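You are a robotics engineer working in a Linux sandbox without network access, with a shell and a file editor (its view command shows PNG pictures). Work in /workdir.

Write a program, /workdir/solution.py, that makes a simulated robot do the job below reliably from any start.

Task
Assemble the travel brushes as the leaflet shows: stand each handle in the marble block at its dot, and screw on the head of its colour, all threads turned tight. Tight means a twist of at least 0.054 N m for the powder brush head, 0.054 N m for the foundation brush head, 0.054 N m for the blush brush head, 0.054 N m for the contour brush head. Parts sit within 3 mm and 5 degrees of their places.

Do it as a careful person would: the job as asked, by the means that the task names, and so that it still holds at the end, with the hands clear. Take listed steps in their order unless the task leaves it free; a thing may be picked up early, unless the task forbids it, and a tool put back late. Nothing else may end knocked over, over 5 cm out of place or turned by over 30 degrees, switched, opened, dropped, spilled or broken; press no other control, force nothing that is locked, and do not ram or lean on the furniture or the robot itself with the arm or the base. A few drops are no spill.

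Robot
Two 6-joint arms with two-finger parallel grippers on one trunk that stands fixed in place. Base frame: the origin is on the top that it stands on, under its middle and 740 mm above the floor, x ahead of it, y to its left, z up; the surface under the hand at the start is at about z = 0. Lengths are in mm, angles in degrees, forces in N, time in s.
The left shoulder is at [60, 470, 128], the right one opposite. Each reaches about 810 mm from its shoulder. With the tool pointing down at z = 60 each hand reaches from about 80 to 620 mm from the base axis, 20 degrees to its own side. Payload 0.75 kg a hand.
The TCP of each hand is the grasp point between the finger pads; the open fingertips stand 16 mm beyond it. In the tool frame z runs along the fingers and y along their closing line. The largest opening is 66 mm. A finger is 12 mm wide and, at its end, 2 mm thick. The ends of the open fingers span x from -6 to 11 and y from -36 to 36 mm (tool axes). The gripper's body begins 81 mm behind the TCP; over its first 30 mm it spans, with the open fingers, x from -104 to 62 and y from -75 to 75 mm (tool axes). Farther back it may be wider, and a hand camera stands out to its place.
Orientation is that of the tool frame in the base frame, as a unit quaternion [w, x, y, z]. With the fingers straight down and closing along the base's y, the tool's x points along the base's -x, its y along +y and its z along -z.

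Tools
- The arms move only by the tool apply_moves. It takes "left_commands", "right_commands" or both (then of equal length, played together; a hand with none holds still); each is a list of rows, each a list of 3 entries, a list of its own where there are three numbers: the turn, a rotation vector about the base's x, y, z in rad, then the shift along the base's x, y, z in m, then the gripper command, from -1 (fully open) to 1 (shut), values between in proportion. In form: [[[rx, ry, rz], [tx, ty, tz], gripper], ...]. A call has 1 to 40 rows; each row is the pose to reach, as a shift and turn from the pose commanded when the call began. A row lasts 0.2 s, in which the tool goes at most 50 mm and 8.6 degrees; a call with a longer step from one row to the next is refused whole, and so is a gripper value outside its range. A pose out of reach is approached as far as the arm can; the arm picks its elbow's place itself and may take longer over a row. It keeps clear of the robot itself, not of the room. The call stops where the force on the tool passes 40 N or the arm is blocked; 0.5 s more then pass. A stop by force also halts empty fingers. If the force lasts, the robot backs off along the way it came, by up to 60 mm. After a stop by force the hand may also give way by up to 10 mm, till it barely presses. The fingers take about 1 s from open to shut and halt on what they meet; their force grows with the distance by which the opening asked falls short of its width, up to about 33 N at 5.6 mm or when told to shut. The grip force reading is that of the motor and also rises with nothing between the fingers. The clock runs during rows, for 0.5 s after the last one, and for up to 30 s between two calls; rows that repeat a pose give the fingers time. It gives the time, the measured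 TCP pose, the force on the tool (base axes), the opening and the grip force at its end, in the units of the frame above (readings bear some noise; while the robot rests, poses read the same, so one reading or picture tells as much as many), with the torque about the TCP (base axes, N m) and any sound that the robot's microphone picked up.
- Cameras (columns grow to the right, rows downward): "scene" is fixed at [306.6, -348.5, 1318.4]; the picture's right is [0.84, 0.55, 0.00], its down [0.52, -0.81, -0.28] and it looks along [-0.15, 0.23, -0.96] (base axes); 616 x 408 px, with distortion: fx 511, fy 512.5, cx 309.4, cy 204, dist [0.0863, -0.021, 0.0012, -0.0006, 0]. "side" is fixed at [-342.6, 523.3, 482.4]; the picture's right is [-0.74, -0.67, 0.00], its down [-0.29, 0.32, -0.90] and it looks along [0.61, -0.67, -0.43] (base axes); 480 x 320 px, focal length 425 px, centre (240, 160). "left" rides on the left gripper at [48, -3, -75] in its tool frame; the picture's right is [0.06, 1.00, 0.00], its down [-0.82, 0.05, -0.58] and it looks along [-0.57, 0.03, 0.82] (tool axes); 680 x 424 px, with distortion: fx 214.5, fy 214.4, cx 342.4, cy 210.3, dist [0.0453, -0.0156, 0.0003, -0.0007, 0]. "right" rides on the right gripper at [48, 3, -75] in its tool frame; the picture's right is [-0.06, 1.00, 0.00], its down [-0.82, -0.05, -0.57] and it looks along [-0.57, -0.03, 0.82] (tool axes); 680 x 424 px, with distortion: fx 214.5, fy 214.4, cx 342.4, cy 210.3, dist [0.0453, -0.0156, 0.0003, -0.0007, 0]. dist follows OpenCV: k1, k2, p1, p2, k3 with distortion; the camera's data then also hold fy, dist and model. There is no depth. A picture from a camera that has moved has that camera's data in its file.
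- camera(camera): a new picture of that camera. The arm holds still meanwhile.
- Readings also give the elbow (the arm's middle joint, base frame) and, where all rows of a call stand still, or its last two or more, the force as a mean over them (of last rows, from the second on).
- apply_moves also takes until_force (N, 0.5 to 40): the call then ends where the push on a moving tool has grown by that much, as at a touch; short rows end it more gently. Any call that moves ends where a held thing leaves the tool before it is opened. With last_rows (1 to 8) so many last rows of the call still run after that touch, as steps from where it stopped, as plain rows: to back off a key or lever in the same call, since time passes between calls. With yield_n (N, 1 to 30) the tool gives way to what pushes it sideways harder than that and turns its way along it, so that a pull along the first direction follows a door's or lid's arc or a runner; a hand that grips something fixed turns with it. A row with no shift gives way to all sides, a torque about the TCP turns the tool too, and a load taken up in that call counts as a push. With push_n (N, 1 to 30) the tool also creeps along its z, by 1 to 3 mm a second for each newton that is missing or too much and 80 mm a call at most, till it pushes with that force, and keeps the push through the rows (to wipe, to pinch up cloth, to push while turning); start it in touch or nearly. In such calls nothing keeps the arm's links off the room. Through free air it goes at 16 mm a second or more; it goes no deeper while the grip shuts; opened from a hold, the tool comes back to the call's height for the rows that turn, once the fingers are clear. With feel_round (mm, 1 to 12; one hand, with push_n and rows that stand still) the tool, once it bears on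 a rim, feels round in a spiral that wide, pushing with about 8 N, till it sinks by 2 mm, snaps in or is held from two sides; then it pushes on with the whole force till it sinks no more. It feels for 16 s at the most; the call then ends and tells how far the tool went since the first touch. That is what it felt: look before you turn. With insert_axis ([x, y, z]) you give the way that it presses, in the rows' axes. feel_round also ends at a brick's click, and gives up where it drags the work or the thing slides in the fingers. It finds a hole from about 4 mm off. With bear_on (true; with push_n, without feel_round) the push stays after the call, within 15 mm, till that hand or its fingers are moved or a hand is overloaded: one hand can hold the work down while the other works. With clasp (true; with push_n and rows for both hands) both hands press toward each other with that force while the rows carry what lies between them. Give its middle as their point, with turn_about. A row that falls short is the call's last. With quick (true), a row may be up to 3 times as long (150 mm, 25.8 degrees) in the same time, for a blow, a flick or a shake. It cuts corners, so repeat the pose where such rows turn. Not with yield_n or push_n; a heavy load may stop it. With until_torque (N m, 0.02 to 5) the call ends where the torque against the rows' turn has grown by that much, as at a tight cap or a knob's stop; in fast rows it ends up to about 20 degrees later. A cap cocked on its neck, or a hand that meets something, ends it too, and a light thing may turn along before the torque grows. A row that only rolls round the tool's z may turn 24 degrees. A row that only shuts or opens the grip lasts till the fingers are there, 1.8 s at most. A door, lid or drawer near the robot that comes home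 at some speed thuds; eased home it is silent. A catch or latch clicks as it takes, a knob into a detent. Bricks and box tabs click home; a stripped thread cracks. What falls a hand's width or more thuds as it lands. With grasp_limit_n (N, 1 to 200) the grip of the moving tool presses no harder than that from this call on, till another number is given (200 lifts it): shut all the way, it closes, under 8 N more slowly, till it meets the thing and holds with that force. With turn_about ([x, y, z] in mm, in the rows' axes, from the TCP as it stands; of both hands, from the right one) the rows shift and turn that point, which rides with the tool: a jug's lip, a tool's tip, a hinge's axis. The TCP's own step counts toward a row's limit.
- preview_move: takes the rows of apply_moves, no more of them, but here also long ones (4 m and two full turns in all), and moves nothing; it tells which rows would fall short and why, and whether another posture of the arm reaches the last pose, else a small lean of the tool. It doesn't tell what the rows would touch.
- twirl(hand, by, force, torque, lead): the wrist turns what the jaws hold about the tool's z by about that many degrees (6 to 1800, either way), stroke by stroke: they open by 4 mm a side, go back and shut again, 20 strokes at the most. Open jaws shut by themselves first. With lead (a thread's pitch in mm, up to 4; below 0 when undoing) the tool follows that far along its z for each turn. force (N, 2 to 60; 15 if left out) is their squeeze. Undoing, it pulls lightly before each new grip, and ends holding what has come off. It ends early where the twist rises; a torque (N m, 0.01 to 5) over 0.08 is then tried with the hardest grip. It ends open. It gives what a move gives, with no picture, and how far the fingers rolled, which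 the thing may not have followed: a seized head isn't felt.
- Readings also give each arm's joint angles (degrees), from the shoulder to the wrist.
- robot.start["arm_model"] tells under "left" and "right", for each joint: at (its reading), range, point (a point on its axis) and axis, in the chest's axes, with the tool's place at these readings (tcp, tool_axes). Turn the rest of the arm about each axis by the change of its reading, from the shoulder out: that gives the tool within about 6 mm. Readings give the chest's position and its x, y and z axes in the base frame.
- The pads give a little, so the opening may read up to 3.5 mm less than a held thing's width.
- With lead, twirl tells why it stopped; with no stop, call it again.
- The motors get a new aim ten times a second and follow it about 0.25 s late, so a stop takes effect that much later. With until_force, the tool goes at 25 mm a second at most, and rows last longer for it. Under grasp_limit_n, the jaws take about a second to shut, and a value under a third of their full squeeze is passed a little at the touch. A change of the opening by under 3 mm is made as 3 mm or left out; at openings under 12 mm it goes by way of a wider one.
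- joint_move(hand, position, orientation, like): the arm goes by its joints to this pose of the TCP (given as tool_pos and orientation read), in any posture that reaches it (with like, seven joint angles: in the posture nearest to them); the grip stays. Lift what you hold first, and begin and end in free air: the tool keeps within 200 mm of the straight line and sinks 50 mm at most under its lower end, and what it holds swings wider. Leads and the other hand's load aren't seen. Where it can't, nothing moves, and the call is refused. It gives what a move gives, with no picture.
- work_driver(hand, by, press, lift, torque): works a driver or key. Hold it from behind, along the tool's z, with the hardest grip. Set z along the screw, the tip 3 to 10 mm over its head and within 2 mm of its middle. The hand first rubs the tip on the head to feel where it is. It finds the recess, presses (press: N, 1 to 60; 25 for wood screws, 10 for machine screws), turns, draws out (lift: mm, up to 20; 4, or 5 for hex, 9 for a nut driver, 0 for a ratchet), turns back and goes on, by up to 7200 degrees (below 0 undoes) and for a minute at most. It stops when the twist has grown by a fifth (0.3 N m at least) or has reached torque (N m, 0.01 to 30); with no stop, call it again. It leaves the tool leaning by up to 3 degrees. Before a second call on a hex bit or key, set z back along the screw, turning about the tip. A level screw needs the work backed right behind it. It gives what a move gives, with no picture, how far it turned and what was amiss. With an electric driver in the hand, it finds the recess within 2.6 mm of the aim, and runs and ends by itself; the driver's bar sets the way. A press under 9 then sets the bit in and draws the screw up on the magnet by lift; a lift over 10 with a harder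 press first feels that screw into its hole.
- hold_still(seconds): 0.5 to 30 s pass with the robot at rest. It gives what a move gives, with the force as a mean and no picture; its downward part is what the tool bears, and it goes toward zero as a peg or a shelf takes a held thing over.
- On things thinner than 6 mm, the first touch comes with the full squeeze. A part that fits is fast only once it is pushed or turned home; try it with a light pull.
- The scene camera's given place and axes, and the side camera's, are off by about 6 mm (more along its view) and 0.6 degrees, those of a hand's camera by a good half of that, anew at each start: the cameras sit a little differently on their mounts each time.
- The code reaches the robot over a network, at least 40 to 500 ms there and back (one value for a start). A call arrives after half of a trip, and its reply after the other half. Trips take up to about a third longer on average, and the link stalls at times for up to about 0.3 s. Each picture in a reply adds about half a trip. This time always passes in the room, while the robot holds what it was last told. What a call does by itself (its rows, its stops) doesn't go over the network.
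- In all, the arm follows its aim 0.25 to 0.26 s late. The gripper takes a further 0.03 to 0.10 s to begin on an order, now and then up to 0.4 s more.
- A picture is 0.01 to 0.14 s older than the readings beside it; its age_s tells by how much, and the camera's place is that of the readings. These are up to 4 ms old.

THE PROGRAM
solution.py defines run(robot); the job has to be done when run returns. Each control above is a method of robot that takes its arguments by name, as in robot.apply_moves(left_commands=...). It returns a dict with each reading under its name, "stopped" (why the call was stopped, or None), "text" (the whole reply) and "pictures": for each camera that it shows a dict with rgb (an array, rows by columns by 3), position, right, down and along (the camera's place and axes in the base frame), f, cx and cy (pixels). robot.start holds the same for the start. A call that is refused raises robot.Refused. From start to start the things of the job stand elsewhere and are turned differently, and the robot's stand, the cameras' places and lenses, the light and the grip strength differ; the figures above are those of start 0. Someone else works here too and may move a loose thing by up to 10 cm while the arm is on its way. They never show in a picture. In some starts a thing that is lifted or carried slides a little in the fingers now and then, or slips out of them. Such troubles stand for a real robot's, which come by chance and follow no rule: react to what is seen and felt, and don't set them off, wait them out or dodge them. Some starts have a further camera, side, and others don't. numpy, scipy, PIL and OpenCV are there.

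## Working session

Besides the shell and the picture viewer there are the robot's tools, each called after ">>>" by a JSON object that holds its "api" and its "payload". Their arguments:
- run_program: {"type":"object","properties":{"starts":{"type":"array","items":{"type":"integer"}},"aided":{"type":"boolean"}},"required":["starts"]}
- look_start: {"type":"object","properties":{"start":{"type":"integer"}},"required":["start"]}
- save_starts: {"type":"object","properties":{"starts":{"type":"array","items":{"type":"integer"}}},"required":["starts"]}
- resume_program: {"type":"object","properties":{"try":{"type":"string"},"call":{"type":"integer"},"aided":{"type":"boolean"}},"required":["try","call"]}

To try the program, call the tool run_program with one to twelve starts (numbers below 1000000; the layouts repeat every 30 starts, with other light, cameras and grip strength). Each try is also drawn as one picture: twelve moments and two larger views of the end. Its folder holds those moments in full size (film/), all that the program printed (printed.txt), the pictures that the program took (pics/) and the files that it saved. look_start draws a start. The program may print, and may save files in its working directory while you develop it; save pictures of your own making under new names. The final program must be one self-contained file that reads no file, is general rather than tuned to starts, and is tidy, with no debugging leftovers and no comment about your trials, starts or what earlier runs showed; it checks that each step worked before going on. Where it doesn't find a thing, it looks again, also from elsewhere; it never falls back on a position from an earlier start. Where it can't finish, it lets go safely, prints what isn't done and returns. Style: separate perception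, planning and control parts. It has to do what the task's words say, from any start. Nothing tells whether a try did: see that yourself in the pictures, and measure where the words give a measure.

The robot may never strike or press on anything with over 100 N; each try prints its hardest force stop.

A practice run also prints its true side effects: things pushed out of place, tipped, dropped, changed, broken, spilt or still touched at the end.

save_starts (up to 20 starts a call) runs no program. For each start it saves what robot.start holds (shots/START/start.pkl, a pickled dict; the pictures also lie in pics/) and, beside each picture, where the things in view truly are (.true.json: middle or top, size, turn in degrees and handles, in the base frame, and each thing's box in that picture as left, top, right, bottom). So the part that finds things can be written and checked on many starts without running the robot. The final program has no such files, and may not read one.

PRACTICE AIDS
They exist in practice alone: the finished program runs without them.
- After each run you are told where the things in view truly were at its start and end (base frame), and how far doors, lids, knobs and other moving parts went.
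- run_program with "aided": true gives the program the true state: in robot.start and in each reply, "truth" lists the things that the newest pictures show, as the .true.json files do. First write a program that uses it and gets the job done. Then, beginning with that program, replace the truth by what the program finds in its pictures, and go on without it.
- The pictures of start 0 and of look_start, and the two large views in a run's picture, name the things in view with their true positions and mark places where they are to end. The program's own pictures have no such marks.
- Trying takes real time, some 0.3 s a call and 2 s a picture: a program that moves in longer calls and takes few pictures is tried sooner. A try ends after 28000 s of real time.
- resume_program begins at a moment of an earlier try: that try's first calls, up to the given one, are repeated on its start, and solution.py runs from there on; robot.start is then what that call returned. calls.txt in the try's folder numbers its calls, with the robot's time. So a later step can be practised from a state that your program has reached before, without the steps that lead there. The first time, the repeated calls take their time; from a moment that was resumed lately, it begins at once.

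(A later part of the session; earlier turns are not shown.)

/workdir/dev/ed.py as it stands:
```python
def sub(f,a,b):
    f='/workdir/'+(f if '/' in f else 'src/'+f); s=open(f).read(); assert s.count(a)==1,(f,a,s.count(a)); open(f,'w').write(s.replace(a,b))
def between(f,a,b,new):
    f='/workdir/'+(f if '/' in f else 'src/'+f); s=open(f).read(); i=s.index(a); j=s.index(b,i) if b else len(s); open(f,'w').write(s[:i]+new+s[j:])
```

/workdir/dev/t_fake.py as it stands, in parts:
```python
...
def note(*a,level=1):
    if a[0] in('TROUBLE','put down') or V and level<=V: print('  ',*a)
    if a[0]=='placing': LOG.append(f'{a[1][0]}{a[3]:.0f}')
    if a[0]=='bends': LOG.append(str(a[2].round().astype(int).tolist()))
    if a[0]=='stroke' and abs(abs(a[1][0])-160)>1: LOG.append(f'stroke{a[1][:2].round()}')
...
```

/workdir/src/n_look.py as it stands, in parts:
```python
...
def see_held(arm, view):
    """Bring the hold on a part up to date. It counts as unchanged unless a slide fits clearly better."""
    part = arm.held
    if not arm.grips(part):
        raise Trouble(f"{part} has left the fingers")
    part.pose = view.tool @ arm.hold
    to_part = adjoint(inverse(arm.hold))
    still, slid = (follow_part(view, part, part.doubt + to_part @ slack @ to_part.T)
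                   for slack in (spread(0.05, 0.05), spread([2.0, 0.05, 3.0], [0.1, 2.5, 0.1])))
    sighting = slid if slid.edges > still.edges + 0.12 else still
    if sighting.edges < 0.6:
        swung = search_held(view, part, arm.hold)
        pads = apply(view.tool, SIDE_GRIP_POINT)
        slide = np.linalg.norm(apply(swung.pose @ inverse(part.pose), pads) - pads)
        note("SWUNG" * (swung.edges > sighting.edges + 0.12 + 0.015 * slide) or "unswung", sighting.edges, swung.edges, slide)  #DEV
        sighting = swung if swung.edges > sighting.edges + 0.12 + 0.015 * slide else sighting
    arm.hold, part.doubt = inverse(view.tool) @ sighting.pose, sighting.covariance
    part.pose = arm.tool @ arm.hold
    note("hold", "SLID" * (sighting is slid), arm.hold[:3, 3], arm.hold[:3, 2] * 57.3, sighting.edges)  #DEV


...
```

```bash
cd /workdir; python3 - <<'E'
import sys; sys.path.insert(0,'dev')
from ed import *
sub('n_look.py','note("SWUNG" * (swung.edges > sighting.edges + 0.12 + 0.015 * slide) or "unswung"','note("SWUNG" if swung.edges > sighting.edges + 0.12 + 0.015 * slide else "unswung"')
E
grep -n '"SLID"\|"w" \*' src/*.py | cut -c1-150; cat dev/studs2.py; cat dev/x_common.py dev/exp12.py; cat dev/exp14.py; grep -h "enter stud\|tip \|TRUE\|truth" runs/030_start57/log.txt | cut -c1-260 | head -40
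```

```text
src/m_arm.py:208:        note("nudge", self.hand, "w" * int(wrist_only), miss[:3], self.miss(goal, point) * [1, 1, 1, 57.3, 57.3, 57.3], level=2)  #DE
src/n_look.py:46:    note("hold", "SLID" * (sighting is slid), arm.hold[:3, 3], arm.hold[:3, 2] * 57.3, sighting.edges)  #DEV
import re,sys,glob,numpy as np
np.set_printoptions(precision=1,suppress=True,linewidth=200)
def vecs(l): return [np.array([float(x) for x in re.split('[ ,]+',m.strip())]) for m in re.findall(r'\[([^\]]*)\]',l)]
rows=[]
for pat in sys.argv[1:]:
  for r in sorted(glob.glob(f'/workdir/runs/{pat}_*')):
    sunk=[]
    for l in open(r+'/log.txt'):
        if ' placing' in l: who=l.split()[2:]
        if ' tip ' in l: tip=vecs(l); depth=int(l.split(']')[1].split()[0]); sunk=[]
        if 'enter stud' in l: v=vecs(l); sunk.append(float(l.split()[-1]))
        if 'ENTERED?' in l:
            w=l.split(); rows.append(dict(run=r.split('/')[-1],who=who,tip=tip,depth=depth,v=v,sunk=sunk,mine=w[3]=='True',z=float(w[-1])))
if __name__=='__main__':
  for r in sorted(rows,key=lambda r:r['sunk'][-1]):
    if r['sunk'][-1]<3.0 or r['z']>90.5 or r['sunk'][-1]>4.6: print(r['run'],r['who'][0][0],r['who'][2],r['who'][-1],'d',r['depth'],'tip',r['tip'][0],r['tip'][1],'slide',r['v'][1],r['v'][2],'end',r['v'][3],r['sunk'],r['z'],'WRONG'*(r['mine']!=(r['z']<91.6)))
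  print(len(rows),sum(r['z']<91.6 for r in rows))
def true_pose(p,t):
    c=np.array(t['centre'])
    if isinstance(p,Handle):
        h=rot(Z*rad(t['yaw']+90))@X; return part_pose(c-h*42.5,h)
    return part_pose(np.r_[c[:2],4.],Z)
def from_truth(job,kind=Part):
    T=truths(job.robot.start)
    for p in job.table.parts:
        if isinstance(p,kind) and p.pose is None:
            p.pose=true_pose(p,T[true_name(p)]); p.doubt=resting_doubt(p,p.pose,2.0)
def run(robot):
    try: run1(robot)
    except Exception:
        import traceback; note(traceback.format_exc())
_enter=enter_stud
def enter_stud(arm,plan,*a):
    r=_enter(arm,plan,*a)
    T=truths(arm.robot.camera(camera=arm.hand)).get(true_name(arm.held))
    if T: z=T['foot_top_z'][0]; note('ENTERED? mine',r,'true',z<91.6,z)
    return r
def run1(robot): Job(Counting(robot)).run()
_enter=enter_stud; _tries={}; _rng=np.random.default_rng(int(1e3*abs(np.sin(__import__('time').time()))))
def enter_stud(arm,plan,*a):
    k=_tries[arm.held.colour]=_tries.get(arm.held.colour,0)+1
    lead=plan.lead
    if k==1: plan.lead+=_rng.choice([-1,1])*_rng.uniform(1.5,3.2)
    r=_enter(arm,plan,*a)
    if k==1: plan.lead=lead
    T=truths(arm.robot.camera(camera=arm.hand)).get(true_name(arm.held))
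    if T:
        z=T['foot_top_z'][0]; note('ENTERED? mine',r,'true',z<91.6,z)
        if z!=91: r=z<91
    return r
def run1(robot): Job(Counting(robot)).run()
134  TRUE the teal handle [247.0, -17.0, 51.0] 89.0 0 [8.0, 93.0]
206  TRUE the pink handle [248.0, 45.0, 51.0] 89.0 0 [8.0, 93.0]
277  TRUE the purple handle [244.0, -141.0, 51.0] 89.0 0 [8.0, 93.0]
374  TRUE the black handle [246.0, -79.0, 51.0] 89.0 0 [8.0, 93.0]
404  tip [-0.12  6.1  -3.44] 6 [-3.56 -3.57] [-0.6, 0.3, 5.9] SEEN -3.62
412  tip [-0.24  6.49 -0.69] 6 [-0.97 -1.13] [-3.1, -10.1, 3.4] SEEN -1.0
427  enter stud -0.85 [-2.16  2.93  5.01] [-2.18  3.24 -3.75] [-2.15 -4.54 -5.34] [-1.74  0.63 -6.57] [-2.0, -1.6, 3.7] READ 5.72 SUNK 5.79
499  TRUE the teal head [247.0, -17.0, 112.0] -157.0 0 [86.0, 139.0]
499  TRUE the teal handle [247.0, -17.0, 51.0] 87.0 0 [8.0, 93.0]
575  tip [-0.27  6.11 -1.31] 6 [-0.42 -1.41] [-5.1, 11.0, 4.4] SEEN -1.69
590  enter stud -1.25 [2.45 2.99 5.87] [ 3.97  1.04 -1.25] [ 5.53 -4.67 -0.81] [ 2.59 -1.85 -1.76] [4.1, -5.9, 12.9] READ 0.51 SUNK 0.19
597  tip [ 1.31  3.89 -1.67] 6 [-0.23 -1.48] [1.4, -4.8, 8.6] SEEN -1.86
612  enter stud -0.43 [-0.24  2.85  7.21] [ 0.37  1.27 -1.62] [ 1.84 -4.65 -2.56] [ 0.51 -1.43 -4.65] [5.0, -12.3, 14.7] READ 4.22 SUNK 4.44
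678  TRUE the pink head [248.0, 45.0, 115.0] 27.0 0 [86.0, 143.0]
678  TRUE the pink handle [248.0, 45.0, 51.0] 86.0 0 [8.0, 93.0]
710  tip [ 1.91  5.54 -3.75] 9 [-0.93 -3.62 -3.65] [1.7, 2.4, 11.8] SEEN -3.37
719  tip [ 1.12  4.92 -0.77] 6 [-0.98 -0.98] [1.1, 1.6, 11.7] SEEN -1.12
733  enter stud -0.96 [3.52 2.64 5.55] [ 3.54  1.81 -0.99] [ 5.15 -4.61 -0.83] [ 3.56 -1.72 -1.61] [2.6, 3.1, 14.5] READ 0.64 SUNK 0.52
739  tip [ 1.31  6.12 -1.59] 6 [-1.38 -1.79] [0.5, -0.5, 8.7] SEEN -1.42
752  enter stud -0.81 [-0.02  2.13  4.9 ] [ 1.48  0.99 -1.5 ] [ 1.43 -4.96 -2.45] [ 0.54 -0.86 -4.24] [1.6, 2.4, 14.3] READ 3.44 SUNK 4.04
822  TRUE the purple head [245.0, -141.0, 108.0] -131.0 0 [86.0, 131.0]
822  TRUE the purple handle [245.0, -141.0, 51.0] 88.0 0 [8.0, 93.0]
849  tip [ 1.14  5.18 -2.37] 6 [-1.59 -2.27] [2.7, 5.1, 11.3] SEEN -2.48
862  enter stud -2.13 [1.95 3.03 3.79] [ 2.05  1.64 -2.36] [ 2.44 -4.45 -3.51] [ 1.15 -0.48 -5.16] [-0.1, 2.9, 10.0] READ 3.02 SUNK 3.37
939  TRUE the black head [246.0, -79.0, 111.0] -127.0 0 [86.0, 137.0]
939  TRUE the black handle [246.0, -79.0, 51.0] 86.0 0 [8.0, 93.0]
```

```bash
cd /workdir; for s in 37 43 50 51 56 57 58 59; do echo "== $s"; grep -h "enter stud\| tip \|ENTERED\|TROUBLE" runs/030_start$s/log.txt | sed -E 's/tip \[([^]]*)\] ([0-9]+) .*SEEN/tip [\1] d\2 SEEN/; s/enter stud .*READ/   READ/' | cut -c1-130; done
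```

```text
== 37
310  TROUBLE no arm can take the black handle where it is ['succeeds', 'fit', 'fetch', 'pick_up']
438  tip [-0.94  5.77 -2.16] d6 SEEN -2.57
447  tip [-0.86  5.3  -0.75] d6 SEEN -0.96
461     READ 4.87 SUNK 4.56
461  ENTERED? mine True true True 89.0
570  tip [-0.12  6.9  -3.17] d6 SEEN -2.95
579  tip [ 0.82  6.11 -0.92] d6 SEEN -1.09
593     READ 2.0 SUNK 2.36
596     READ 4.29 SUNK 4.62
596  ENTERED? mine True true True 89.0
706  tip [ 1.34  6.45 -2.72] d6 SEEN -3.48
716  tip [ 1.15  6.26 -0.1 ] d6 SEEN -0.83
731     READ 3.84 SUNK 5.07
731  ENTERED? mine True true True 90.0
837  tip [-1.    6.63 -3.32] d9 SEEN -3.25
846  tip [-0.73  6.84 -1.38] d6 SEEN -1.4
860     READ 3.45 SUNK 3.61
860  ENTERED? mine True true True 90.0
== 43
== 50
450  tip [ 0.44  5.81 -3.75] d9 SEEN -3.77
460  tip [ 1.89  4.46 -0.66] d6 SEEN -1.17
474     READ 0.44 SUNK -0.01
474  ENTERED? mine False true False 92.0
481  tip [ 0.28  5.58 -0.87] d6 SEEN -0.86
496     READ 2.86 SUNK 3.47
496  ENTERED? mine True true True 90.0
612  tip [ 1.97  5.66 -5.26] d12 SEEN -5.49
622  tip [ 1.13  5.73 -1.39] d6 SEEN -1.76
639     READ 3.38 SUNK 3.69
639  ENTERED? mine True true True 90.0
747  tip [ 0.19  6.19 -3.27] d6 SEEN -3.39
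757  tip [ 0.49  5.45 -0.51] d6 SEEN -0.74
773     READ 3.69 SUNK 3.58
773  ENTERED? mine True true True 89.0
876  tip [ 0.43  6.53 -4.2 ] d6 SEEN -4.52
886  tip [ 0.35  4.99 -1.46] d6 SEEN -1.39
901     READ 3.61 SUNK 4.16
901  ENTERED? mine True true True 90.0
== 51
== 56
== 57
404  tip [-0.12  6.1  -3.44] d6 SEEN -3.62
412  tip [-0.24  6.49 -0.69] d6 SEEN -1.0
427     READ 5.72 SUNK 5.79
427  ENTERED? mine True true True 91.0
575  tip [-0.27  6.11 -1.31] d6 SEEN -1.69
590     READ 0.51 SUNK 0.19
590  ENTERED? mine False true False 92.0
597  tip [ 1.31  3.89 -1.67] d6 SEEN -1.86
612     READ 4.22 SUNK 4.44
612  ENTERED? mine True true True 89.0
710  tip [ 1.91  5.54 -3.75] d9 SEEN -3.37
719  tip [ 1.12  4.92 -0.77] d6 SEEN -1.12
733     READ 0.64 SUNK 0.52
733  ENTERED? mine False true False 92.0
739  tip [ 1.31  6.12 -1.59] d6 SEEN -1.42
752     READ 3.44 SUNK 4.04
752  ENTERED? mine True true True 90.0
849  tip [ 1.14  5.18 -2.37] d6 SEEN -2.48
862     READ 3.02 SUNK 3.37
862  ENTERED? mine True true True 89.0
== 58
== 59
458  tip [ 1.31  4.71 -1.76] d6 SEEN -1.95
474     READ 3.39 SUNK 3.37
474  ENTERED? mine True true True 89.0
637  tip [ 0.04  5.34 -2.59] d9 SEEN -2.91
647  tip [ 1.04  5.36 -0.44] d6 SEEN -0.68
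664     READ 0.08 SUNK 0.1
664  ENTERED? mine False true False 92.0
672  tip [ 0.42  4.64 -0.56] d6 SEEN -0.77
686     READ 4.12 SUNK 4.43
686  ENTERED? mine True true True 89.0
807  tip [ 0.2   5.13 -1.73] d6 SEEN -2.44
822     READ 3.94 SUNK 3.95
822  ENTERED? mine True true True 89.0
926  tip [ 1.    4.7  -1.96] d6 SEEN -2.13
940     READ 2.99 SUNK 3.48
940  ENTERED? mine True true True 89.0
```

```bash
cd /workdir; grep -n "black handle" runs/030_start37/log.txt | cut -c1-200 | head -20; grep -n "black handle" runs/029_start51/log.txt | cut -c1-200 | head; ls runs/030_start37 | grep ck_; cat dev/lg.sh; cat src/j_planning.py src/g_table.py
```

```text
231:281  bends the black handle [66.48 66.95]
239:310  found the black handle [224.88 130.67  -0.79] [1.   0.07 0.01] 0.53 0.64
240:310  TROUBLE no arm can take the black handle where it is ['succeeds', 'fit', 'fetch', 'pick_up']
245:318  bends the black handle [65.01 67.98]
248:325  found the black handle [213.66 136.37  20.15] [ 1.    0.07 -0.02] 0.6 0.96
249:325  pick up left the black handle (0, array([0., 0.]))
252:335  follow the black handle 0.64/0.92 raw [-1.81 -2.52 -0.86 -0.67  0.94  0.07] at [170.26 135.79  19.47] sd [2.7  0.18 0.49]
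253:335  recognise the black handle black 0.64 0.92
255:336  follow the black handle 0.58/0.92 raw [-0.34 -0.38  0.11  0.05  0.28  0.31] at [170.31 136.17  19.05] sd [1.7  0.16 0.43]
257:340  grip left the black handle 14.9
260:342  follow the black handle 0.47/0.90 raw [ 0.39 -0.    0.23 -0.23  0.19 -0.35] at [170.46 137.85  53.68] sd [1.16 0.16 0.39]
261:342  follow the black handle 0.48/0.90 raw [ 0.33 -0.    0.21 -0.23  0.45 -0.36] at [170.52 137.87  53.84] sd [1.49 0.16 0.51]
265:353  follow the black handle 0.82/0.93 raw [0.27 0.01 0.05 0.04 0.07 0.06] at [239.26 -90.51 202.02] sd [0.95 0.13 0.32]
266:353  follow the black handle 0.82/0.92 raw [0.24 0.01 0.04 0.04 0.24 0.06] at [239.26 -90.41 202.03] sd [1.41 0.13 0.49]
270:356  follow the black handle 0.71/0.58 raw [-6.73  0.83  1.54 -0.84 -0.19  0.26] at [238.33 -95.5  203.08] sd [2.71 0.23 1.16]
272:358  follow the black handle 0.56/0.56 raw [ 0.2   0.36 -0.32  0.46  0.29 -0.28] at [237.97 -95.61 202.94] sd [1.44 0.21 0.84]
274:360  follow the black handle 0.53/0.60 raw [ 0.52 -0.11 -0.48  0.16  0.08 -0.27] at [238.06 -95.46 202.81] sd [0.76 0.18 0.67]
280:366  grip right the black handle 14.9
283:369  follow the black handle 0.73/0.71 raw [ 0.55  0.39 -1.36  0.36 -0.16 -0.11] at [238.15 -95.32 202.33] sd [0.69 0.17 0.65]
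284:369  follow the black handle 0.73/0.73 raw [ 0.5   0.41 -1.42  0.38 -0.1  -0.08] at [238.16 -94.66 201.51] sd [1.23 0.17 1.19]
238:301  bends the black handle [ 50.69 101.99]
246:332  found the black handle [226.31 140.2    1.61] [ 1.   -0.04  0.02] 0.5 0.87
247:332  TROUBLE no arm can take the black handle where it is ['succeeds', 'fit', 'fetch', 'pick_up']
252:342  bends the black handle [ 50.45 101.85]
255:347  found the black handle [218.88 146.79  20.4 ] [ 1.   -0.04 -0.  ] 0.71 0.93
256:347  pick up left the black handle (38.0, array([0., 0.]))
260:359  follow the black handle 0.64/0.85 raw [-0.02 -1.18 -2.92 -0.91 -0.17  0.37] at [173.54 149.67  20.55] sd [2.55 0.17 0.45]
261:359  recognise the black handle black 0.64 0.85
263:361  follow the black handle 0.54/0.88 raw [-0.29  0.2  -0.35 -0.01  0.65  0.39] at [173.22 149.5   20.4 ] sd [1.63 0.14 0.34]
264:364  grip left the black handle 15.1
ck_bearings.pkl
ck_handle_black.pkl
ck_handle_pink.pkl
ck_handle_purple.pkl
ck_handle_teal.pkl
ck_head_black.pkl
ck_head_pink.pkl
ck_head_purple.pkl
ck_head_teal.pkl
#!/bin/bash
# lg.sh RUN pattern [t0 t1] [width]
awk -v a=${3:-0} -v b=${4:-99999} '$1>=a && $1<=b' /workdir/runs/$1/log.txt | grep -E "$2" | sed -E 's/np.float64//g; s/array//g; s/ the / /g; s/\.0,/,/g; s/the commanded pose.*//; s/  +/ /g; s/\[ /[/g; s/ \]/]/g; s/'"'"'succeeds'"'"', //; s/'"'"'//g' | cut -c1-${5:-150}
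# ======================================================================================
# Planning: what stands where, and clear ways between
# ======================================================================================

SIDE = {"left": 1, "right": -1}
ELBOW_ROOM = {"left": 595.0, "right": 670.0}        # how far to its side an upper arm may lean back
POST = (np.array([0.0, 0.0, 0.0]), np.array([-110.0, 0.0, 450.0]), 45.0)
TRAVEL_HEIGHT = 125.0
LEAST_BEND = rad(22)        # an elbow that is straighter than this may not follow its rows


def dotted(*corners, spacing=14.0):
    """Points along a chain of straight lines."""
    corners = np.array(corners, float)
    return np.vstack([np.linspace(a, b, int(np.linalg.norm(b - a) / spacing) + 2)
                      for a, b in zip(corners, corners[1:])])


FINGER_POINTS = np.vstack([
    dotted([8.6, 1, 16.5], [15, 17, -18], [20, 31, -46], [22, 42, -46], [22, 42, -81]),
    dotted([-1.5, 1, 16], [-19, 17, -32], [-30, 31, -60], [-30, 42, -60], [-30, 42, -81])])
PALM_POINTS = np.vstack(
    [dotted([-104, s * 35, z], [-40, s * 75, z], [30, s * 75, z], [69, s * 25, z], [69, 0, z])
     for s in (-1, 1) for z in (-81, -120)]
    + [dotted([-104, y, -81], [60, y, -81]) for y in (-30, 0, 30)]
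    + [dotted([66, -22, -62], [66, 22, -62]), ring(40, 8, -160), ring(40, 8, -200)])


def capsule_distance(points, a, b, radius):
    share = np.clip((points - a) @ (b - a) / ((b - a) @ (b - a)), 0, 1)
    return np.linalg.norm(points - a - share[:, None] * (b - a), axis=1) - radius


def box_distance(excess):
    return np.linalg.norm(np.maximum(excess, 0), axis=1) + np.minimum(excess.max(1), 0)


class Table:
    """The things on the table, as last seen."""

    def __init__(self):
        self.block = None
        self.leaflet = None
        self.handles = {colour: Handle(colour) for colour in LEAFLET_ORDER}
        self.heads = {colour: Head(colour) for colour in LEAFLET_ORDER}
        self.parts = [*self.handles.values(), *self.heads.values()]

    def place_of(self, part):
        """The pose in which a part is to end."""
        return self.block @ pose(None, part.seat)

    def set_block(self, block):
        self.block = block
        for part in self.parts:
            if part.in_place:
                part.pose = self.place_of(part)

    def may_hold(self, places):
        """Which of these places are on the table or on the block, and not behind the leaflet."""
        possible = (np.abs(places[:, :2] - (260, 0)) < (300, 520)).all(1)
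        local = apply(inverse(self.block), places)
        possible &= (np.abs(local[:, :2]) < BLOCK_HALF).all(1) == (places[:, 2] > BLOCK_TOP)
        if self.leaflet is not None:
            local = apply(inverse(self.leaflet), places)
            possible &= (local[:, 0] < 5) | (np.abs(local[:, 1]) > LEAFLET_HALF + local[:, 0])
        return possible

    def distance(self, points, ignore=()):
        """How near these points come to anything."""
        distances = [points[:, 2], capsule_distance(points, *POST)]
        if self.block is not None:
            local = apply(inverse(self.block), points)
            distances.append(box_distance(np.c_[np.abs(local[:, :2]) - BLOCK_HALF, local[:, 2]]))
        if self.leaflet is not None:
            local = apply(inverse(self.leaflet), points)
            distances.append(box_distance(np.c_[local @ unit(np.cross(LEAFLET_RISE, Y)),
                                                np.abs(local[:, 1]) - LEAFLET_HALF, local[:, 2] - LEAFLET_RISE[2]]))
        for part in self.parts:
            T = part.last_pose if part.pose is None else part.pose
            if T is not None and part not in ignore:
                ends = apply(T, [Z * 8, Z * (part.length - 8)])
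                distances.append(capsule_distance(points, *ends, part.radius + 2))
        return min(distance.min() for distance in distances)


def hand_points(opening):
    return np.vstack([PALM_POINTS] + [finger_points(FINGER_POINTS, opening, side) for side in (-1, 1)])


def swing(start, goal):
    """Joint readings evenly from one posture to another."""
    count = int(np.max(np.abs(goal - start) / rad([4, 4, 5, 7, 7, 7]))) + 1
    return [start + (goal - start) * k / count for k in range(1, count + 1)]


class Planner:
    """Finds postures and routes for one arm that keep clear of the table's things and of the other hand."""

    def __init__(self, arm):
        self.arm, self.table = arm, arm.table

    def posture(self, goal, seed=None, roll_slack=0.0):
        """Joint readings for a true pose of the tool, or None. The wrist may fall short by `roll_slack`."""
        limits = self.arm.kinematics.limits + rad([2, 2, 2, 2, 3, 2])[:, None] * [1, -1]
        limits[2, 0] = LEAST_BEND
        if seed is None:
            side = SIDE[self.arm.hand]
            bearing = -side * heading(goal[:3, 3] - self.arm.kinematics.shoulder)
            seed = np.r_[bearing, rad([5, 95, 0, 80]), wrap(bearing + side * heading(-goal[:3, 0]))]
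        q = self.arm.model.solve(goal, seed)
        if q is None:
            return None
        q[5] = wrap(q[5])
        within = np.clip(q, *limits.T)
        return within if np.all(np.abs(within - q) <= [0, 0, 0, 0, 0, roll_slack]) else None

    def shape(self, opening=None):
        """Points of the hand and of what it holds, in the tool frame."""
        arm = self.arm
        points = hand_points(arm.opening if opening is None else opening)
        if arm.held is not None:
            rims = [ring(arm.held.radius, 6, z) for z in np.linspace(0, arm.held.length, 5)]
            points = np.vstack([points, apply(arm.hold, np.vstack(rims))])
        return points

    def clearance(self, q, shape, ignore=(), other_hand=True):
        """The least gap between the arm in this posture and anything else; also its tool and lowest point."""
        arm, other = self.arm, self.arm.other
        tool = arm.model.tool(q)
        points = apply(tool, shape)
        back = 15 * np.cos(q[1]) - 310 * np.sin(q[1])
        elbow = abs(arm.kinematics.shoulder[1]) + back * np.sin(q[0]) + 45 * abs(np.cos(q[0]))
        gap = min(self.table.distance(points, [*ignore, arm.held, other.held]), ELBOW_ROOM[arm.hand] - elbow)
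        if other_hand:
            other_tool = other.tool
            if np.linalg.norm(tool[:3, 3] - other_tool[:3, 3]) < 450:
                gap = min(gap, cdist(points, apply(other_tool, hand_points(other.opening))).min() - 5)
        return gap, tool[:3, 3], points[:, 2].min()

    def assess(self, tools, opening, ignore=(), roll_slack=0.0):
        """Over these poses of the hand: the elbow's least bend, the least gap, and the wrist's greatest roll."""
        postures = [self.posture(tool, None, roll_slack) for tool in tools]
        if any(q is None for q in postures):
            return 0.0, -np.inf, np.inf
        gap = min(self.clearance(q, hand_points(opening), ignore, False)[0] for q in postures)
        return min(q[2] for q in postures), gap, max(abs(q[5]) for q in postures)

    def detours(self, q):
        """Postures from which this one is well approached."""
        tool = self.arm.model.tool(q)
        outward = unit((tool[:3, 3] - self.arm.kinematics.shoulder) * [1, 1, 0])
        across = np.cross(Z, outward)
        found = [q]
        for up, out, aside, lean in ((45, 0, 0, 0), (110, 0, 0, 0), (70, 45, 0, 0), (140, 90, 0, 0), (45, 0, 0, 15),
                                     (110, 0, 0, 30), (10, -20, 80, 0), (10, -20, -80, 0)):
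            goal = pose(rot(-across * rad(lean)) @ tool[:3, :3], tool[:3, 3] + Z * up + outward * out + across * aside)
            via = self.posture(goal, q, rad(10))
            if via is not None and abs(via[5] - q[5]) < 1:
                found.append(via)
        return found

    def route(self, goal):
        """A clear path of joint readings to this posture. It keeps high between its ends."""
        start, shape = self.arm.joints, self.shape()
        ends = [self.clearance(q, shape) for q in (start, goal)]
        least = min(ends[0][0], ends[1][0], 8.0) - 3.0
        legs = {}

        def leg(a, b):
            key = a.tobytes() + b.tobytes()
            if key not in legs:
                path, shortfall = swing(a, b), 0.0
                for q in path:
                    gap, place, low = self.clearance(q, shape)
                    wanted = min(25.0, *(end[0] + 0.2 * np.linalg.norm(place - end[1]) for end in ends))
                    height = min(TRAVEL_HEIGHT, *(end[2] + 0.7 * np.linalg.norm((place - end[1])[:2]) for end in ends))
                    shortfall = max(shortfall, wanted - gap, (height - low) / 4, np.inf if gap < least else 0)
                    if shortfall == np.inf:
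                        break
                legs[key] = (path if np.any(a != b) else [], shortfall)
            return legs[key]

        def length(stops):
            return sum(len(swing(a, b)) for a, b in zip(stops, stops[1:]))

        best, best_cost = None, np.inf
        arrivals = self.detours(goal)
        for stops in sorted(([start, a, b, goal] for a in self.detours(start) for b in arrivals), key=length):
            if length(stops) >= best_cost:
                break
            paths, shortfalls = zip(*(leg(a, b) for a, b in zip(stops, stops[1:])))
            cost = length(stops) + 3 * max(shortfalls)
            if cost < best_cost:
                best, best_cost = sum(paths, []), cost
        if best is None:
            raise Trouble(f"the {self.arm.hand} arm has no clear way")
        note("route", self.arm.hand, len(best), best_cost, [round(e[0], 1) for e in ends], np.degrees(goal), level=2)  #DEV
        return best or [goal]

    def vantage(self, target, yaw, pitch, distance):
        """The posture whose camera sees the target clear of the fingers, or None."""
        R = downward(yaw, pitch)
        q = self.posture(pose(R, target - R @ (np.array([48.0, 0, -75]) + unit([-0.25, 0, 1]) * distance)))
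        fit = q is not None and q[2] > LEAST_BEND + rad(8) and self.clearance(q, self.shape())[0] >= 20.0
        return q if fit else None
# ======================================================================================
# Perception: the leaflet, and free room on the table
# ======================================================================================


def find_leaflet(views):
    """The leaflet's pose, from the step between the wood and its white lower border."""
    foot = np.linspace(-0.95, 0.95, 14)[:, None] * LEAFLET_HALF * Y
    sides = np.array([s * LEAFLET_HALF * Y + share * LEAFLET_RISE for s in (-1, 1) for share in (0.1, 0.25, 0.4)])
    inward = np.vstack([np.tile(unit(LEAFLET_RISE), (len(foot), 1)), -np.sign(sides) * Y])
    border = np.vstack([foot, sides])
    paleness = [np.log(view.light[..., 2] + 0.02) - 0.6 * np.log(view.light[..., 0] + 0.02) for view in views]

    def score(feet, yaw, width):
        total, count = 0.0, 4.0
        for view, pale in zip(views, paleness):
            inside, outside = (view.project(feet + (border + s * width * inward) @ rot(Z * yaw).T) for s in (1, -1))
            seen = view.shows(inside) & view.shows(outside)
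            total = total + (np.clip(sample(pale, inside) - sample(pale, outside), -0.5, 0.5) * seen).sum(1)
            count = count + seen.sum(1)
        return total / count

    best = np.array([430.0, -30.0, 0.0])
    for spans, count, width in (((150, 260, rad(30)), 21, 16.0), ((20, 40, rad(4)), 11, 8.0)):
        xs, ys, yaws = (middle + np.linspace(-span, span, count) for middle, span in zip(best, spans))
        feet = np.stack([*np.meshgrid(xs, ys), np.zeros((count, count))], -1).reshape(-1, 1, 3)
        scores = np.array([score(feet, yaw, width) for yaw in yaws])
        turn, place = np.unravel_index(scores.argmax(), scores.shape)
        best = np.r_[feet[place, 0, :2], yaws[turn]]
    note("leaflet", best, scores.max())  #DEV
    return flat_pose(*best[:2], 0.0, best[2]) if scores.max() > 0.12 else None


def bare_spots(view, cell=5.0):
    """Places between the arms, each with the radius of the bare wood around it."""
    xs, ys = np.arange(20, 420, cell), np.arange(-240, 280, cell)
    plan, valid = view.plan_view(xs, ys, 0.0)
    level = np.log(plan + 0.01) / 2.2
    tones = np.dstack([level[..., 0] - level[..., 1], level[..., 2] - level[..., 1], level[..., 1]])
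    warm = valid & (tones[..., 1] <= np.percentile(tones[..., 1], 50))
    off = np.abs(tones - np.median(tones[warm], axis=0)) / [0.07, 0.11, 0.5]
    bare = np.pad(valid & (off.max(-1) < 1), 1).astype(np.uint8)
    radii = cv2.distanceTransform(bare, cv2.DIST_L2, 5)[1:-1, 1:-1] * cell
    return np.stack([*np.meshgrid(xs, ys), np.zeros_like(radii)], -1).reshape(-1, 3), radii.ravel()
```

```bash
cd /workdir; cat src/c_parts.py src/f_parts.py src/h_tracking.py
```

```text
# ======================================================================================
# The things of the job, and the hand
# ======================================================================================

COLOURS = ("pink", "teal", "black", "purple")           # in the order of the block's dots
LEAFLET_ORDER = ("teal", "pink", "purple", "black")
ABSORBS = {"pink": Y, "teal": X, "black": np.ones(3) / 3, "purple": Y}
GREY = np.ones(3) / 3

# The block's frame lies in the middle of its top face, x along the sockets.
BLOCK_HALF = (118.0, 30.0)
BLOCK_TOP = 36.0
SOCKET_HALF = 8.75
SOCKETS = {colour: X * (k - 1.5) * 62.0 for k, colour in enumerate(COLOURS)}
SOCKET_DEPTH = 27.7
DOT_OFFSET = -19.0 * Y
DOT_RADIUS = 6.5

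# The leaflet's frame lies in the middle of its lower edge, x toward its back.
LEAFLET_HALF = 210.0
LEAFLET_RISE = np.array([153.0, 0.0, 265.0])

# A part's frame lies in the middle of its foot, z along its axis.
HANDLE_HALF = 8.0
HANDLE_BODY = 70.0
COLLAR_RADIUS = 7.75
COLLAR_TOP = 78.0
HANDLE_LENGTH = 85.0
STUD_LEAD_IN = 3.2          # how far a head sinks onto the stud before the thread begins
THREAD_TURN = 6 * np.pi
HEAD_RADIUS = 10.35
BAND_TOP = 12.7
FERRULE_RADIUS = 10.8
FERRULE_TOP = 27.4
HEAD_LENGTH = {"pink": 57.0, "teal": 52.0, "black": 50.0, "purple": 45.0}

# A finger's outline in the tool frame, with y counted from its pad.
FINGER_OUTLINE = np.array([[14.9, 17.1, -18.0], [8.6, 0.1, 16.7], [-1.5, -0.2, 15.8], [-19.3, 4.8, -32.0]])
FINGER_HULLS = (
    np.array([[8.6, 0, 16.7], [-1.5, 0, 15.8], [20, 31, -46], [17, 5, -42], [-30, 7, -60], [-30, 31, -60]]),
    np.array([[17, 5, -41], [23, 9, -43], [23, 70, -43], [28, 9, -56], [-30, 7, -60], [-30, 70, -60],
              [-20, 7, -85], [-20, 70, -85]]))
FULL_OPENING = 66.0
FINGERTIP = 16.0


def box_corners(low, high):
    return np.array([[x, y, z] for x in (low[0], high[0]) for y in (low[1], high[1]) for z in (low[2], high[2])],
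                    float)


def finger_points(points, opening, side):
    return (points + Y * opening / 2) * [1, side, 1]


def rounded_square(half, radius, z):
    corners = ring(radius, 16, z) @ rot(Z * np.pi / 16)
    return corners + np.sign(corners) * [half - radius, half - radius, 0]


def cylinder(radius, bottom, top):
    return np.vstack([ring(radius, 32, bottom), ring(radius, 32, top)])


BODY = np.vstack([rounded_square(5.3, 1.0, 0.0), rounded_square(7.85, 2.8, 3.4),
                  rounded_square(7.85, 2.8, 67.9), rounded_square(6.7, 1.5, HANDLE_BODY)])
COLLAR = cylinder(COLLAR_RADIUS, HANDLE_BODY, COLLAR_TOP)
STUD = np.vstack([cylinder(3.65, COLLAR_TOP, HANDLE_LENGTH - 1.4), ring(2.3, 32, HANDLE_LENGTH)])
BAND = np.vstack([ring(9.85, 32, 0.0), ring(HEAD_RADIUS, 32, BAND_TOP)])
FERRULE = np.vstack([ring(HEAD_RADIUS, 32, BAND_TOP), ring(FERRULE_RADIUS, 32, FERRULE_TOP)])
BRISTLES = {colour: np.vstack([ring(9.5, 16, FERRULE_TOP), ring(13.0, 16, length - 12), ring(8.0, 16, length)])
            for colour, length in HEAD_LENGTH.items()}


class Part:
    """A handle or a head, and what is known of it."""

    def __init__(self, colour):
        self.colour = colour
        self.pose = None
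        self.doubt = None
        self.last_pose = None
        self.in_place = False
        self.done = False
        self.missed_grips = 0

    def __str__(self):
        return f"the {self.colour} {type(self).__name__.lower()}"

    @property
    def standing(self):
        return self.pose[2, 2] > 0.7

    @property
    def seat(self):
        """Where its foot is to end, in the block's frame."""
        return SOCKETS[self.colour] + Z * self.seat_height

    @property
    def middle(self):
        return apply(self.pose, Z * self.length / 2)

    def forget(self):
        if self.pose is not None:
            self.last_pose, self.pose = self.pose, None


class Handle(Part):
    radius, foot_width = HANDLE_HALF, 16.0
    length = HANDLE_LENGTH
    seat_height = -SOCKET_DEPTH
    metal = (HANDLE_BODY, COLLAR_TOP)
    lying_heights, standing_heights = (19.0, 10.0, BLOCK_TOP + 8), (2.0,)
    top_grip, passing_grip, side_grip, top_lean = 61.0, 61.0, 24.0, rad(20)
    square, packed_standing, packed_side = True, False, "left"

    @property
    def paint(self):
        """From where to where along the handle its paint can be seen."""
        return SOCKET_DEPTH if self.in_place else 0.0, HANDLE_BODY

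    @property
    def bodies(self):
        return [np.maximum(BODY, (-np.inf, -np.inf, self.paint[0])), COLLAR, STUD]


class Head(Part):
    radius, foot_width = HEAD_RADIUS, 19.5
    seat_height = COLLAR_TOP - SOCKET_DEPTH
    paint, metal = (0.0, BAND_TOP), (BAND_TOP, FERRULE_TOP)
    lying_heights, standing_heights = (13.0, BLOCK_TOP + 11), (3.0, BLOCK_TOP + 1)
    top_grip, passing_grip, side_grip, top_lean = 21.0, 33.0, 4.0, 0.0
    square, packed_standing, packed_side = False, True, "right"
    turned = 0.0

    @property
    def length(self):
        return HEAD_LENGTH[self.colour]

    @property
    def bodies(self):
        return [BAND, FERRULE, BRISTLES[self.colour]]
# ======================================================================================
# Perception: handles and heads
# ======================================================================================

ANY_CHANGE = np.zeros(3)
PAINT_EDGE = {"pink": np.array([-0.55, 1, 0]), "teal": np.array([1, -0.55, 0]), "black": GREY,
              "purple": np.array([0, 1, -0.55])}


class Outline:
    """The outline of a convex body from an eye, as evenly spaced points."""

    def __init__(self, body, eye, spacing):
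        self.eye = eye
        self.frame = turn_onto(unit(body.mean(0) - eye), Z)
        self.distance = np.linalg.norm(body.mean(0) - eye)
        corners = body[cv2.convexHull(self.flatten(body), returnPoints=False).ravel()]
        self.polygon = self.flatten(corners)
        sides = np.roll(corners, -1, 0) - corners
        lengths = np.linalg.norm(np.roll(self.polygon, -1, 0) - self.polygon, axis=1)
        starts = np.cumsum(lengths) - lengths
        marks = np.arange(spacing / 2, lengths.sum(), spacing)
        side = np.searchsorted(starts, marks) - 1
        self.points = corners[side] + sides[side] * ((marks - starts[side]) / lengths[side])[:, None]
        self.along = unit(sides[side])
        self.outward = unit(np.cross(self.along, self.points - eye))

    def flatten(self, points):
        local = (points - self.eye) @ self.frame.T
        return (self.distance * local[:, :2] / np.maximum(local[:, 2:], 1.0)).astype(np.float32)

    def depth_inside(self, points):
        """How many mm within the outline these points appear."""
        flat, sides = self.flatten(points), unit(np.roll(self.polygon, -1, 0) - self.polygon)
        offsets = flat[:, None] - self.polygon
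        return (sides[:, 0] * offsets[..., 1] - sides[:, 1] * offsets[..., 0]).min(1)

    def add_to(self, edges, chosen, channel, sign=1):
        edges.add(self.points[chosen], self.along[chosen], sign * self.outward[chosen], channel)


def stack_edges(edges, lower, upper, joint, lower_channel, upper_channel, rest=()):
    """The outline of one body on another, and the border between them at the height `joint`."""
    def clear(outline, others):
        return np.all([other.depth_inside(outline.points) < -0.3 for other in others] or [True], axis=0)

    lower.add_to(edges, clear(lower, [upper, *rest]), lower_channel)
    upper.add_to(edges, clear(upper, [lower, *rest]), upper_channel)
    front, back, sign = (upper, lower, -1) if upper.eye[2] > joint else (lower, upper, 1)
    border = (back.depth_inside(front.points) > 0.3) & (np.abs(front.points[:, 2] - joint) < 0.5)
    front.add_to(edges, border & clear(front, rest), ANY_CHANGE, sign)


def add_near_rim(edges, eye, radius, height):
    """The near rim of a round top face, if the eye looks down on it."""
    if unit(eye - Z * height)[2] > 0.4:
        rim = ring(1.0, int(4 * radius))
        rim = rim[rim @ unit(eye * [1, 1, 0]) > 0.45]
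        edges.add(rim * radius + Z * height, np.cross(Z, rim), rim, ANY_CHANGE)


def handle_edges(handle, eye):
    body, collar, stud = Outline(BODY, eye, 2.0), Outline(COLLAR, eye, 1.5), Outline(STUD, eye, 1.5)
    edges = Edges()
    stack_edges(edges, body, collar, HANDLE_BODY, PAINT_EDGE[handle.colour], ANY_CHANGE, [stud])
    stud.add_to(edges, stud.points[:, 2] > COLLAR_TOP + 0.5, ANY_CHANGE)
    add_near_rim(edges, eye, COLLAR_RADIUS, COLLAR_TOP)
    mirroring = np.abs(unit(edges.points - eye)[:, 2]) > 0.8
    edges.channel[mirroring] = ANY_CHANGE
    return edges.only(edges.points[:, 2] >= handle.paint[0])


def head_edges(head, eye):
    band, ferrule, bristles = Outline(BAND, eye, 1.5), Outline(FERRULE, eye, 1.5), Outline(head.bodies[2], eye, 9.0)
    edges = Edges()
    stack_edges(edges, band, ferrule, BAND_TOP, PAINT_EDGE[head.colour], ANY_CHANGE, [bristles])
    add_near_rim(edges, eye, FERRULE_RADIUS, FERRULE_TOP)
    return edges


def part_edges(part):
    return lambda eye: (handle_edges if isinstance(part, Handle) else head_edges)(part, eye)


def resemblance(view, part, feet, axes, hidden=None):
    """For each of many poses, from 0 to 1, how much the colours there are those of the part."""
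    toward = view.camera[:3, 3] - (feet + axes * part.paint[1] / 2)
    toward = unit(toward - axes * (toward * axes).sum(1)[:, None])
    across = np.cross(axes, toward)
    r = part.radius

    def mean(kind, spots, unseen):
        s, u, w = np.array(spots, float).T[:, None, :, None]
        pixels = view.project(feet[:, None] + s * axes[:, None] + u * toward[:, None] + w * across[:, None])
        return np.where(view.shows(pixels, hidden), sample(view.likeness[kind], pixels), unseen).mean(1)

    def surface(span, count, inset):
        return [(s, r * 0.95, w) for s in np.linspace(span[0] + inset, span[1] - inset, count)
                for w in (-r / 2.5, 0, r / 2.5)]

    count = 8 if isinstance(part, Handle) else 2
    flanks = [(s, r / 2, w) for s in np.linspace(part.paint[0] + 3, part.paint[1] - 3, count) for w in (-r - 7, r + 7)]
    beyond = [(-9, r, w) for w in (-4, 0, 4)]
    paint = mean(part.colour, surface(part.paint, count, 3.5), 0.3)
    metal = np.minimum(1.5 * mean("copper", surface(part.metal, 2, 3.0), 0.2), 1)
    alone = (1 - mean(part.colour, flanks, 0.2)) * (1 if part.in_place else 1 - mean(part.colour, beyond, 0.2))
    if isinstance(part, Handle):
        return paint * alone * (0.3 + 0.7 * metal) * (1 - mean(part.colour, surface((72, 84), 2, 2.0), 0.2))
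    bristles = mean("dark", [(s, 4, w) for s in (34, 39) for w in (-3, 3)], 0.4)
    return paint * alone * (0.15 + 0.85 * metal) * (0.3 + 0.7 * bristles)


def facing_spots(eye, radius, bottom, top):
    """Points on the side of a part that is turned to an eye in the part's frame."""
    toward = unit(eye * [1, 1, 0])
    return np.array([Z * height + (0.9 * toward + aside * np.cross(Z, toward)) * radius
                     for height in np.linspace(bottom + 3, top - 3, 8) for aside in np.linspace(-0.6, 0.6, 7)])


def paint_seen(view, part, T, hidden=None):
    """The name of the paint on a part in this pose, or None."""
    return view.paint_at(apply(T, facing_spots(apply(inverse(T), view.camera[:3, 3]), part.radius, *part.paint)), hidden)


def part_pose(foot, axis):
    """Upright, or lying with x upward."""
    return pose(np.eye(3) if axis[2] > 0.7 else np.c_[Z, np.cross(axis, Z), axis], foot)


def resting_doubt(part, T, shift):
    """How far a part that rests on something may be from this pose."""
    if T[2, 2] > 0.7:
        return spread([shift, shift, 3.0], [0.5, 0.5, 25.0 if part.square else 0.01])
    return spread([4.0, shift, shift], [6.0, 1.5 if part.square else 5.0, 0.5 if part.square else 0.01])


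class Sighting:
    """A part's pose fitted to a picture, and how well the picture agrees with it."""

    def __init__(self, view, part, guess, covariance, reaches, hidden=None, prior=None):
        fit = fit_edges(view, part_edges(part), guess, covariance, reaches, hidden, prior)
        self.pose, self.covariance = fit.pose, fit.covariance
        self.colours = resemblance(view, part, fit.pose[None, :3, 3], fit.pose[None, :3, 2], hidden)[0]
        self.edges = fit.matched / max(fit.in_sight, 25)
        self.merit = self.colours * self.edges


def search_resting(view, part, standing, allowed, hidden):
    """The best sighting of a part that stands, or else lies, at an allowed place in the picture; or None."""
    likely = (view.likeness[part.colour] > 0.5) & (view.hidden == 0) & (hidden == 0)
    inner = cv2.distanceTransform(likely.astype(np.uint8), cv2.DIST_L2, 3)
    ridge = (inner > 0) & (inner < 30) & (inner >= 0.85 * cv2.dilate(inner, np.ones((5, 5))))
    pixels = np.argwhere(ridge)[:, ::-1]
    if len(pixels) == 0:
        return None
    middle = part.paint[1] / 2
    feet, axes = [], []
    for height in part.standing_heights if standing else part.lying_heights:
        spots = view.on_level(pixels, height + (middle if standing else part.radius * 0.8))
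        rays = spots - view.camera[:3, 3]
        near = (np.linalg.norm(rays, axis=1) < 420) & (unit(rays)[:, 2] < -0.45)
        spots = spots[near & allowed(spots * [1, 1, 0] + Z * height)]
        spots = spots[np.unique(np.round(spots / (1.5 if standing else 3.0)), axis=0, return_index=True)[1]]
        spots = spots[::len(spots) // 1200 + 1]
        toward = unit((view.camera[:3, 3] - spots) * [1, 1, 0])
        for axis in [Z] if standing else ring(1.0, 72):
            offset = toward * part.radius if standing else Z * part.radius * 0.8
            feet.append(spots - offset - axis * middle)
            axes.append(np.tile(axis, (len(spots), 1)))
    feet, axes = np.vstack(feet), np.vstack(axes)
    if len(feet) == 0:
        return None
    scores = resemblance(view, part, feet, axes, hidden)
    sightings = []
    for _ in range(10):
        best = scores.argmax()
        if scores[best] < 0.25:
            break
        guess = part_pose(feet[best], axes[best])
        for turn in rad([0, 30, -30]) if standing and part.square else [0.0]:
            start = guess @ pose(rot(Z * turn))
            sightings.append(Sighting(view, part, start, resting_doubt(part, guess, 4.0), (6, 4, 3, 2, 2), hidden))
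        if sightings[-1].merit > 0.75:
            break
        scores[(np.linalg.norm((feet - feet[best])[:, :2], axis=1) < 8) & (axes @ axes[best] > np.cos(rad(8)))] = 0
    sightings = [sighting for sighting in sightings if sighting.edges > 0.58 and sighting.colours > 0.3
                 and paint_seen(view, part, sighting.pose, hidden) == part.colour]
    return max(sightings, key=lambda sighting: sighting.merit * sighting.edges, default=None)


def search_part(view, part, allowed, hidden):
    """The best sighting of a part anywhere in the picture, or None. The way that it is packed counts as likelier."""
    usual, other = (search_resting(view, part, standing, allowed, hidden)
                    for standing in (part.packed_standing, not part.packed_standing))
    if other is None or other.merit < 0.4:
        return usual
    return usual if usual is not None and usual.edges + 0.05 > other.edges else other
# ======================================================================================
# Perception: following things from picture to picture
# ======================================================================================

SIZE_DOUBT = 0.02           # how far, as a share, the distance told by a part's apparent size may be off
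HEIGHT_TOLERANCE = 2.8      # how far a part may stand above its place


def part_hulls(part):
    return [apply(part.pose, body) for body in part.bodies]


def hidden_by(view, parts, behind=None):
    """The pixels covered by those of these parts that are nearer than `behind`."""
    def distance(part):
        return np.linalg.norm(part.middle - view.camera[:3, 3])

    parts = [part for part in parts if part.pose is not None and part is not behind]
    nearer = [part for part in parts if behind is None or distance(part) < distance(behind)]
    return view.outline_mask([hull for part in nearer for hull in part_hulls(part)], 4)


def follow_part(view, part, doubt, hidden=None):
    """Look for a part near its pose. Gives the sighting, with pose and covariance weighed against the doubt."""
    prior = part.pose
    ray = part.middle - view.camera[:3, 3]
    scale = view.focal[0] / np.linalg.norm(ray)
    local_ray = np.r_[prior[:3, :3].T @ ray, 0, 0, 0]
    widened = doubt + SIZE_DOUBT ** 2 * np.outer(local_ray, local_ray) + spread(0.1, 0.1)
    plane = prior[:3, :3].T @ turn_onto(Z, unit(ray))[:, :2]
    flat = plane.T @ widened[:3, :3] @ plane
    steps = np.stack(np.meshgrid(*[np.linspace(-3, 3, 21)] * 2), -1).reshape(-1, 2)
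    offsets = steps @ (widened[:3, :3] @ plane @ np.linalg.inv(np.linalg.cholesky(flat)).T).T
    feet = apply(prior, offsets)
    scores = resemblance(view, part, feet, np.tile(prior[:3, 2], (len(feet), 1)), hidden)
    scores *= np.exp(-0.04 * (steps ** 2).sum(1))
    weights = np.maximum(scores - 0.8 * scores.max(), 1e-12)
    reach = min(3.0, 2 * np.sqrt(np.trace(flat)))
    reaches = tuple(max(2.0, scale * reach * share) for share in (1.0, 0.5, 0.25, 0.0))

    def best_from(places):
        return max((Sighting(view, part, pose(prior[:3, :3], place), widened, reaches, hidden, prior)
                    for place in places), key=lambda candidate: candidate.edges * (0.3 + candidate.colours))

    sighting = best_from([prior[:3, 3], weights @ feet / weights.sum()])
    if sighting.edges < 0.7 and reach >= 3.0:
        sighting = best_from([sighting.pose[:3, 3], *feet.reshape(21, 21, 3)[4:17:3, 4:17:3].reshape(-1, 3)])
    gain = doubt @ np.linalg.inv(widened)
    change = untwist(inverse(prior) @ sighting.pose)
    sighting.pose = prior @ twist(gain @ change)
    sighting.covariance = doubt - gain @ (widened - sighting.covariance) @ gain.T
    note("follow", part, f"{sighting.colours:.2f}/{sighting.edges:.2f}", "raw", change * [1, 1, 1, 57.3, 57.3, 57.3], "at", sighting.pose[:3, 3], "sd", np.sqrt(np.diag(sighting.covariance))[:3])  #DEV
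    return sighting


def follow_block(view, block, slack, parts):
    """Look for the block near its pose, or else anywhere."""
    fitted = [part for part in parts if part.in_place]
    hidden = hidden_by(view, [part for part in parts if not part.in_place])
    level = flat_pose(*block[:3, 3], heading(block[:3, 0]))
    reach = view.focal[0] * slack / np.linalg.norm(block[:3, 3] - view.camera[:3, 3])
    wide, narrow = [r for r in (24, 16, 10, 6) if r < 2.5 * reach] + [4, 3, 2, 2], [5, 3, 2, 2]
    starts = [(level, wide)] + [(level @ pose(None, Y * slack * share), narrow) for share in (0, 0.5, -0.5)]
    fits = [fit_block(view, start, spread(slack, [1.0, 1.0, 2.0]), reaches, fitted, hidden) for start, reaches in starts]
    fit = max(filter(None, fits), key=lambda fit: fit.matched, default=None)
    note("block", fit and (fit.matched, round(fit.share, 2), untwist(inverse(block) @ fit.pose) * [1, 1, 1, 57.3, 57.3, 57.3], fit.pose[:3, 3]), [f and f.matched for f in fits])  #DEV
    return fit or search_block(view, fitted, hidden)


def search_held(view, part, hold):
    """Find a part between the pads, however far it has swung and slid in their plane."""
    def sight(guess, reaches):
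        to_part = adjoint(inverse(guess) @ view.tool)
        return Sighting(view, part, guess, to_part @ spread([5.0, 0.3, 5.0], [0.3, 4.0, 0.3]) @ to_part.T, reaches)

    sightings = []
    for swing in rad(np.arange(-60, 61, 6)):
        poses = np.array([view.tool @ pose(rot(Y * swing), (x, 0, z + 8)) @ shifted(hold, -8 * Z)
                          for x in range(-14, 15, 2) for z in range(-14, 15, 2)])
        scores = resemblance(view, part, poses[:, :3, 3], poses[:, :3, 2])
        weights = np.maximum(scores - 0.85 * scores.max(), 1e-12)
        sightings.append(sight(pose(poses[0, :3, :3], weights @ poses[:, :3, 3] / weights.sum()), (12, 8, 5, 3, 2)))
    sightings.sort(key=lambda sighting: -sighting.merit)
    return max((sight(sighting.pose, (8, 5, 3, 2, 2)) for sighting in sightings[:4]),
               key=lambda sighting: sighting.edges * (0.3 + sighting.colours))


def sight_in_place(view, part, parts):
    """A part that is at its place, or straight above it; or None."""
    hidden, doubt = hidden_by(view, parts, part), spread([0.6, 0.6, 2.5], [0.5, 0.5, 3.0 if part.square else 0.01])
    sightings = [Sighting(view, part, part.pose @ pose(None, Z * rise), doubt, reaches, hidden)
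                 for rise in range(0, 25 if part.square else 5, 4) for reaches in ((5, 3, 2, 2), (2, 2))]
    best = max(sightings, key=lambda sighting: sighting.edges - 0.004 * abs(rise_of(sighting, part)))
    note("in place?", part, rise_of(best, part), best.edges, paint_seen(view, part, best.pose, hidden), [(round(float(rise_of(s, part)), 1), round(s.edges, 2)) for s in sightings[::2]])  #DEV
    return best if best.edges > 0.55 and paint_seen(view, part, best.pose, hidden) in (part.colour, None) else None


def rise_of(sighting, part):
    return apply(inverse(part.pose), sighting.pose[:3, 3])[2]
```

```bash
cd /workdir; cat dev/x_common.py dev/exp12.py > dev/x.py; python3 dev/build.py dev/x.py; cd dev; timeout 500 python3 t_fake.py 1 2>&1 | tail -3
```

```text
1 sim 660 cpu 8 True [0, 80] r90 [0, 91] r90 [81, 76] r-90 [59, 66] r90 [0, 87] r90 [0, 97] r90 [75, 54] r90 [50, 73] r90
```

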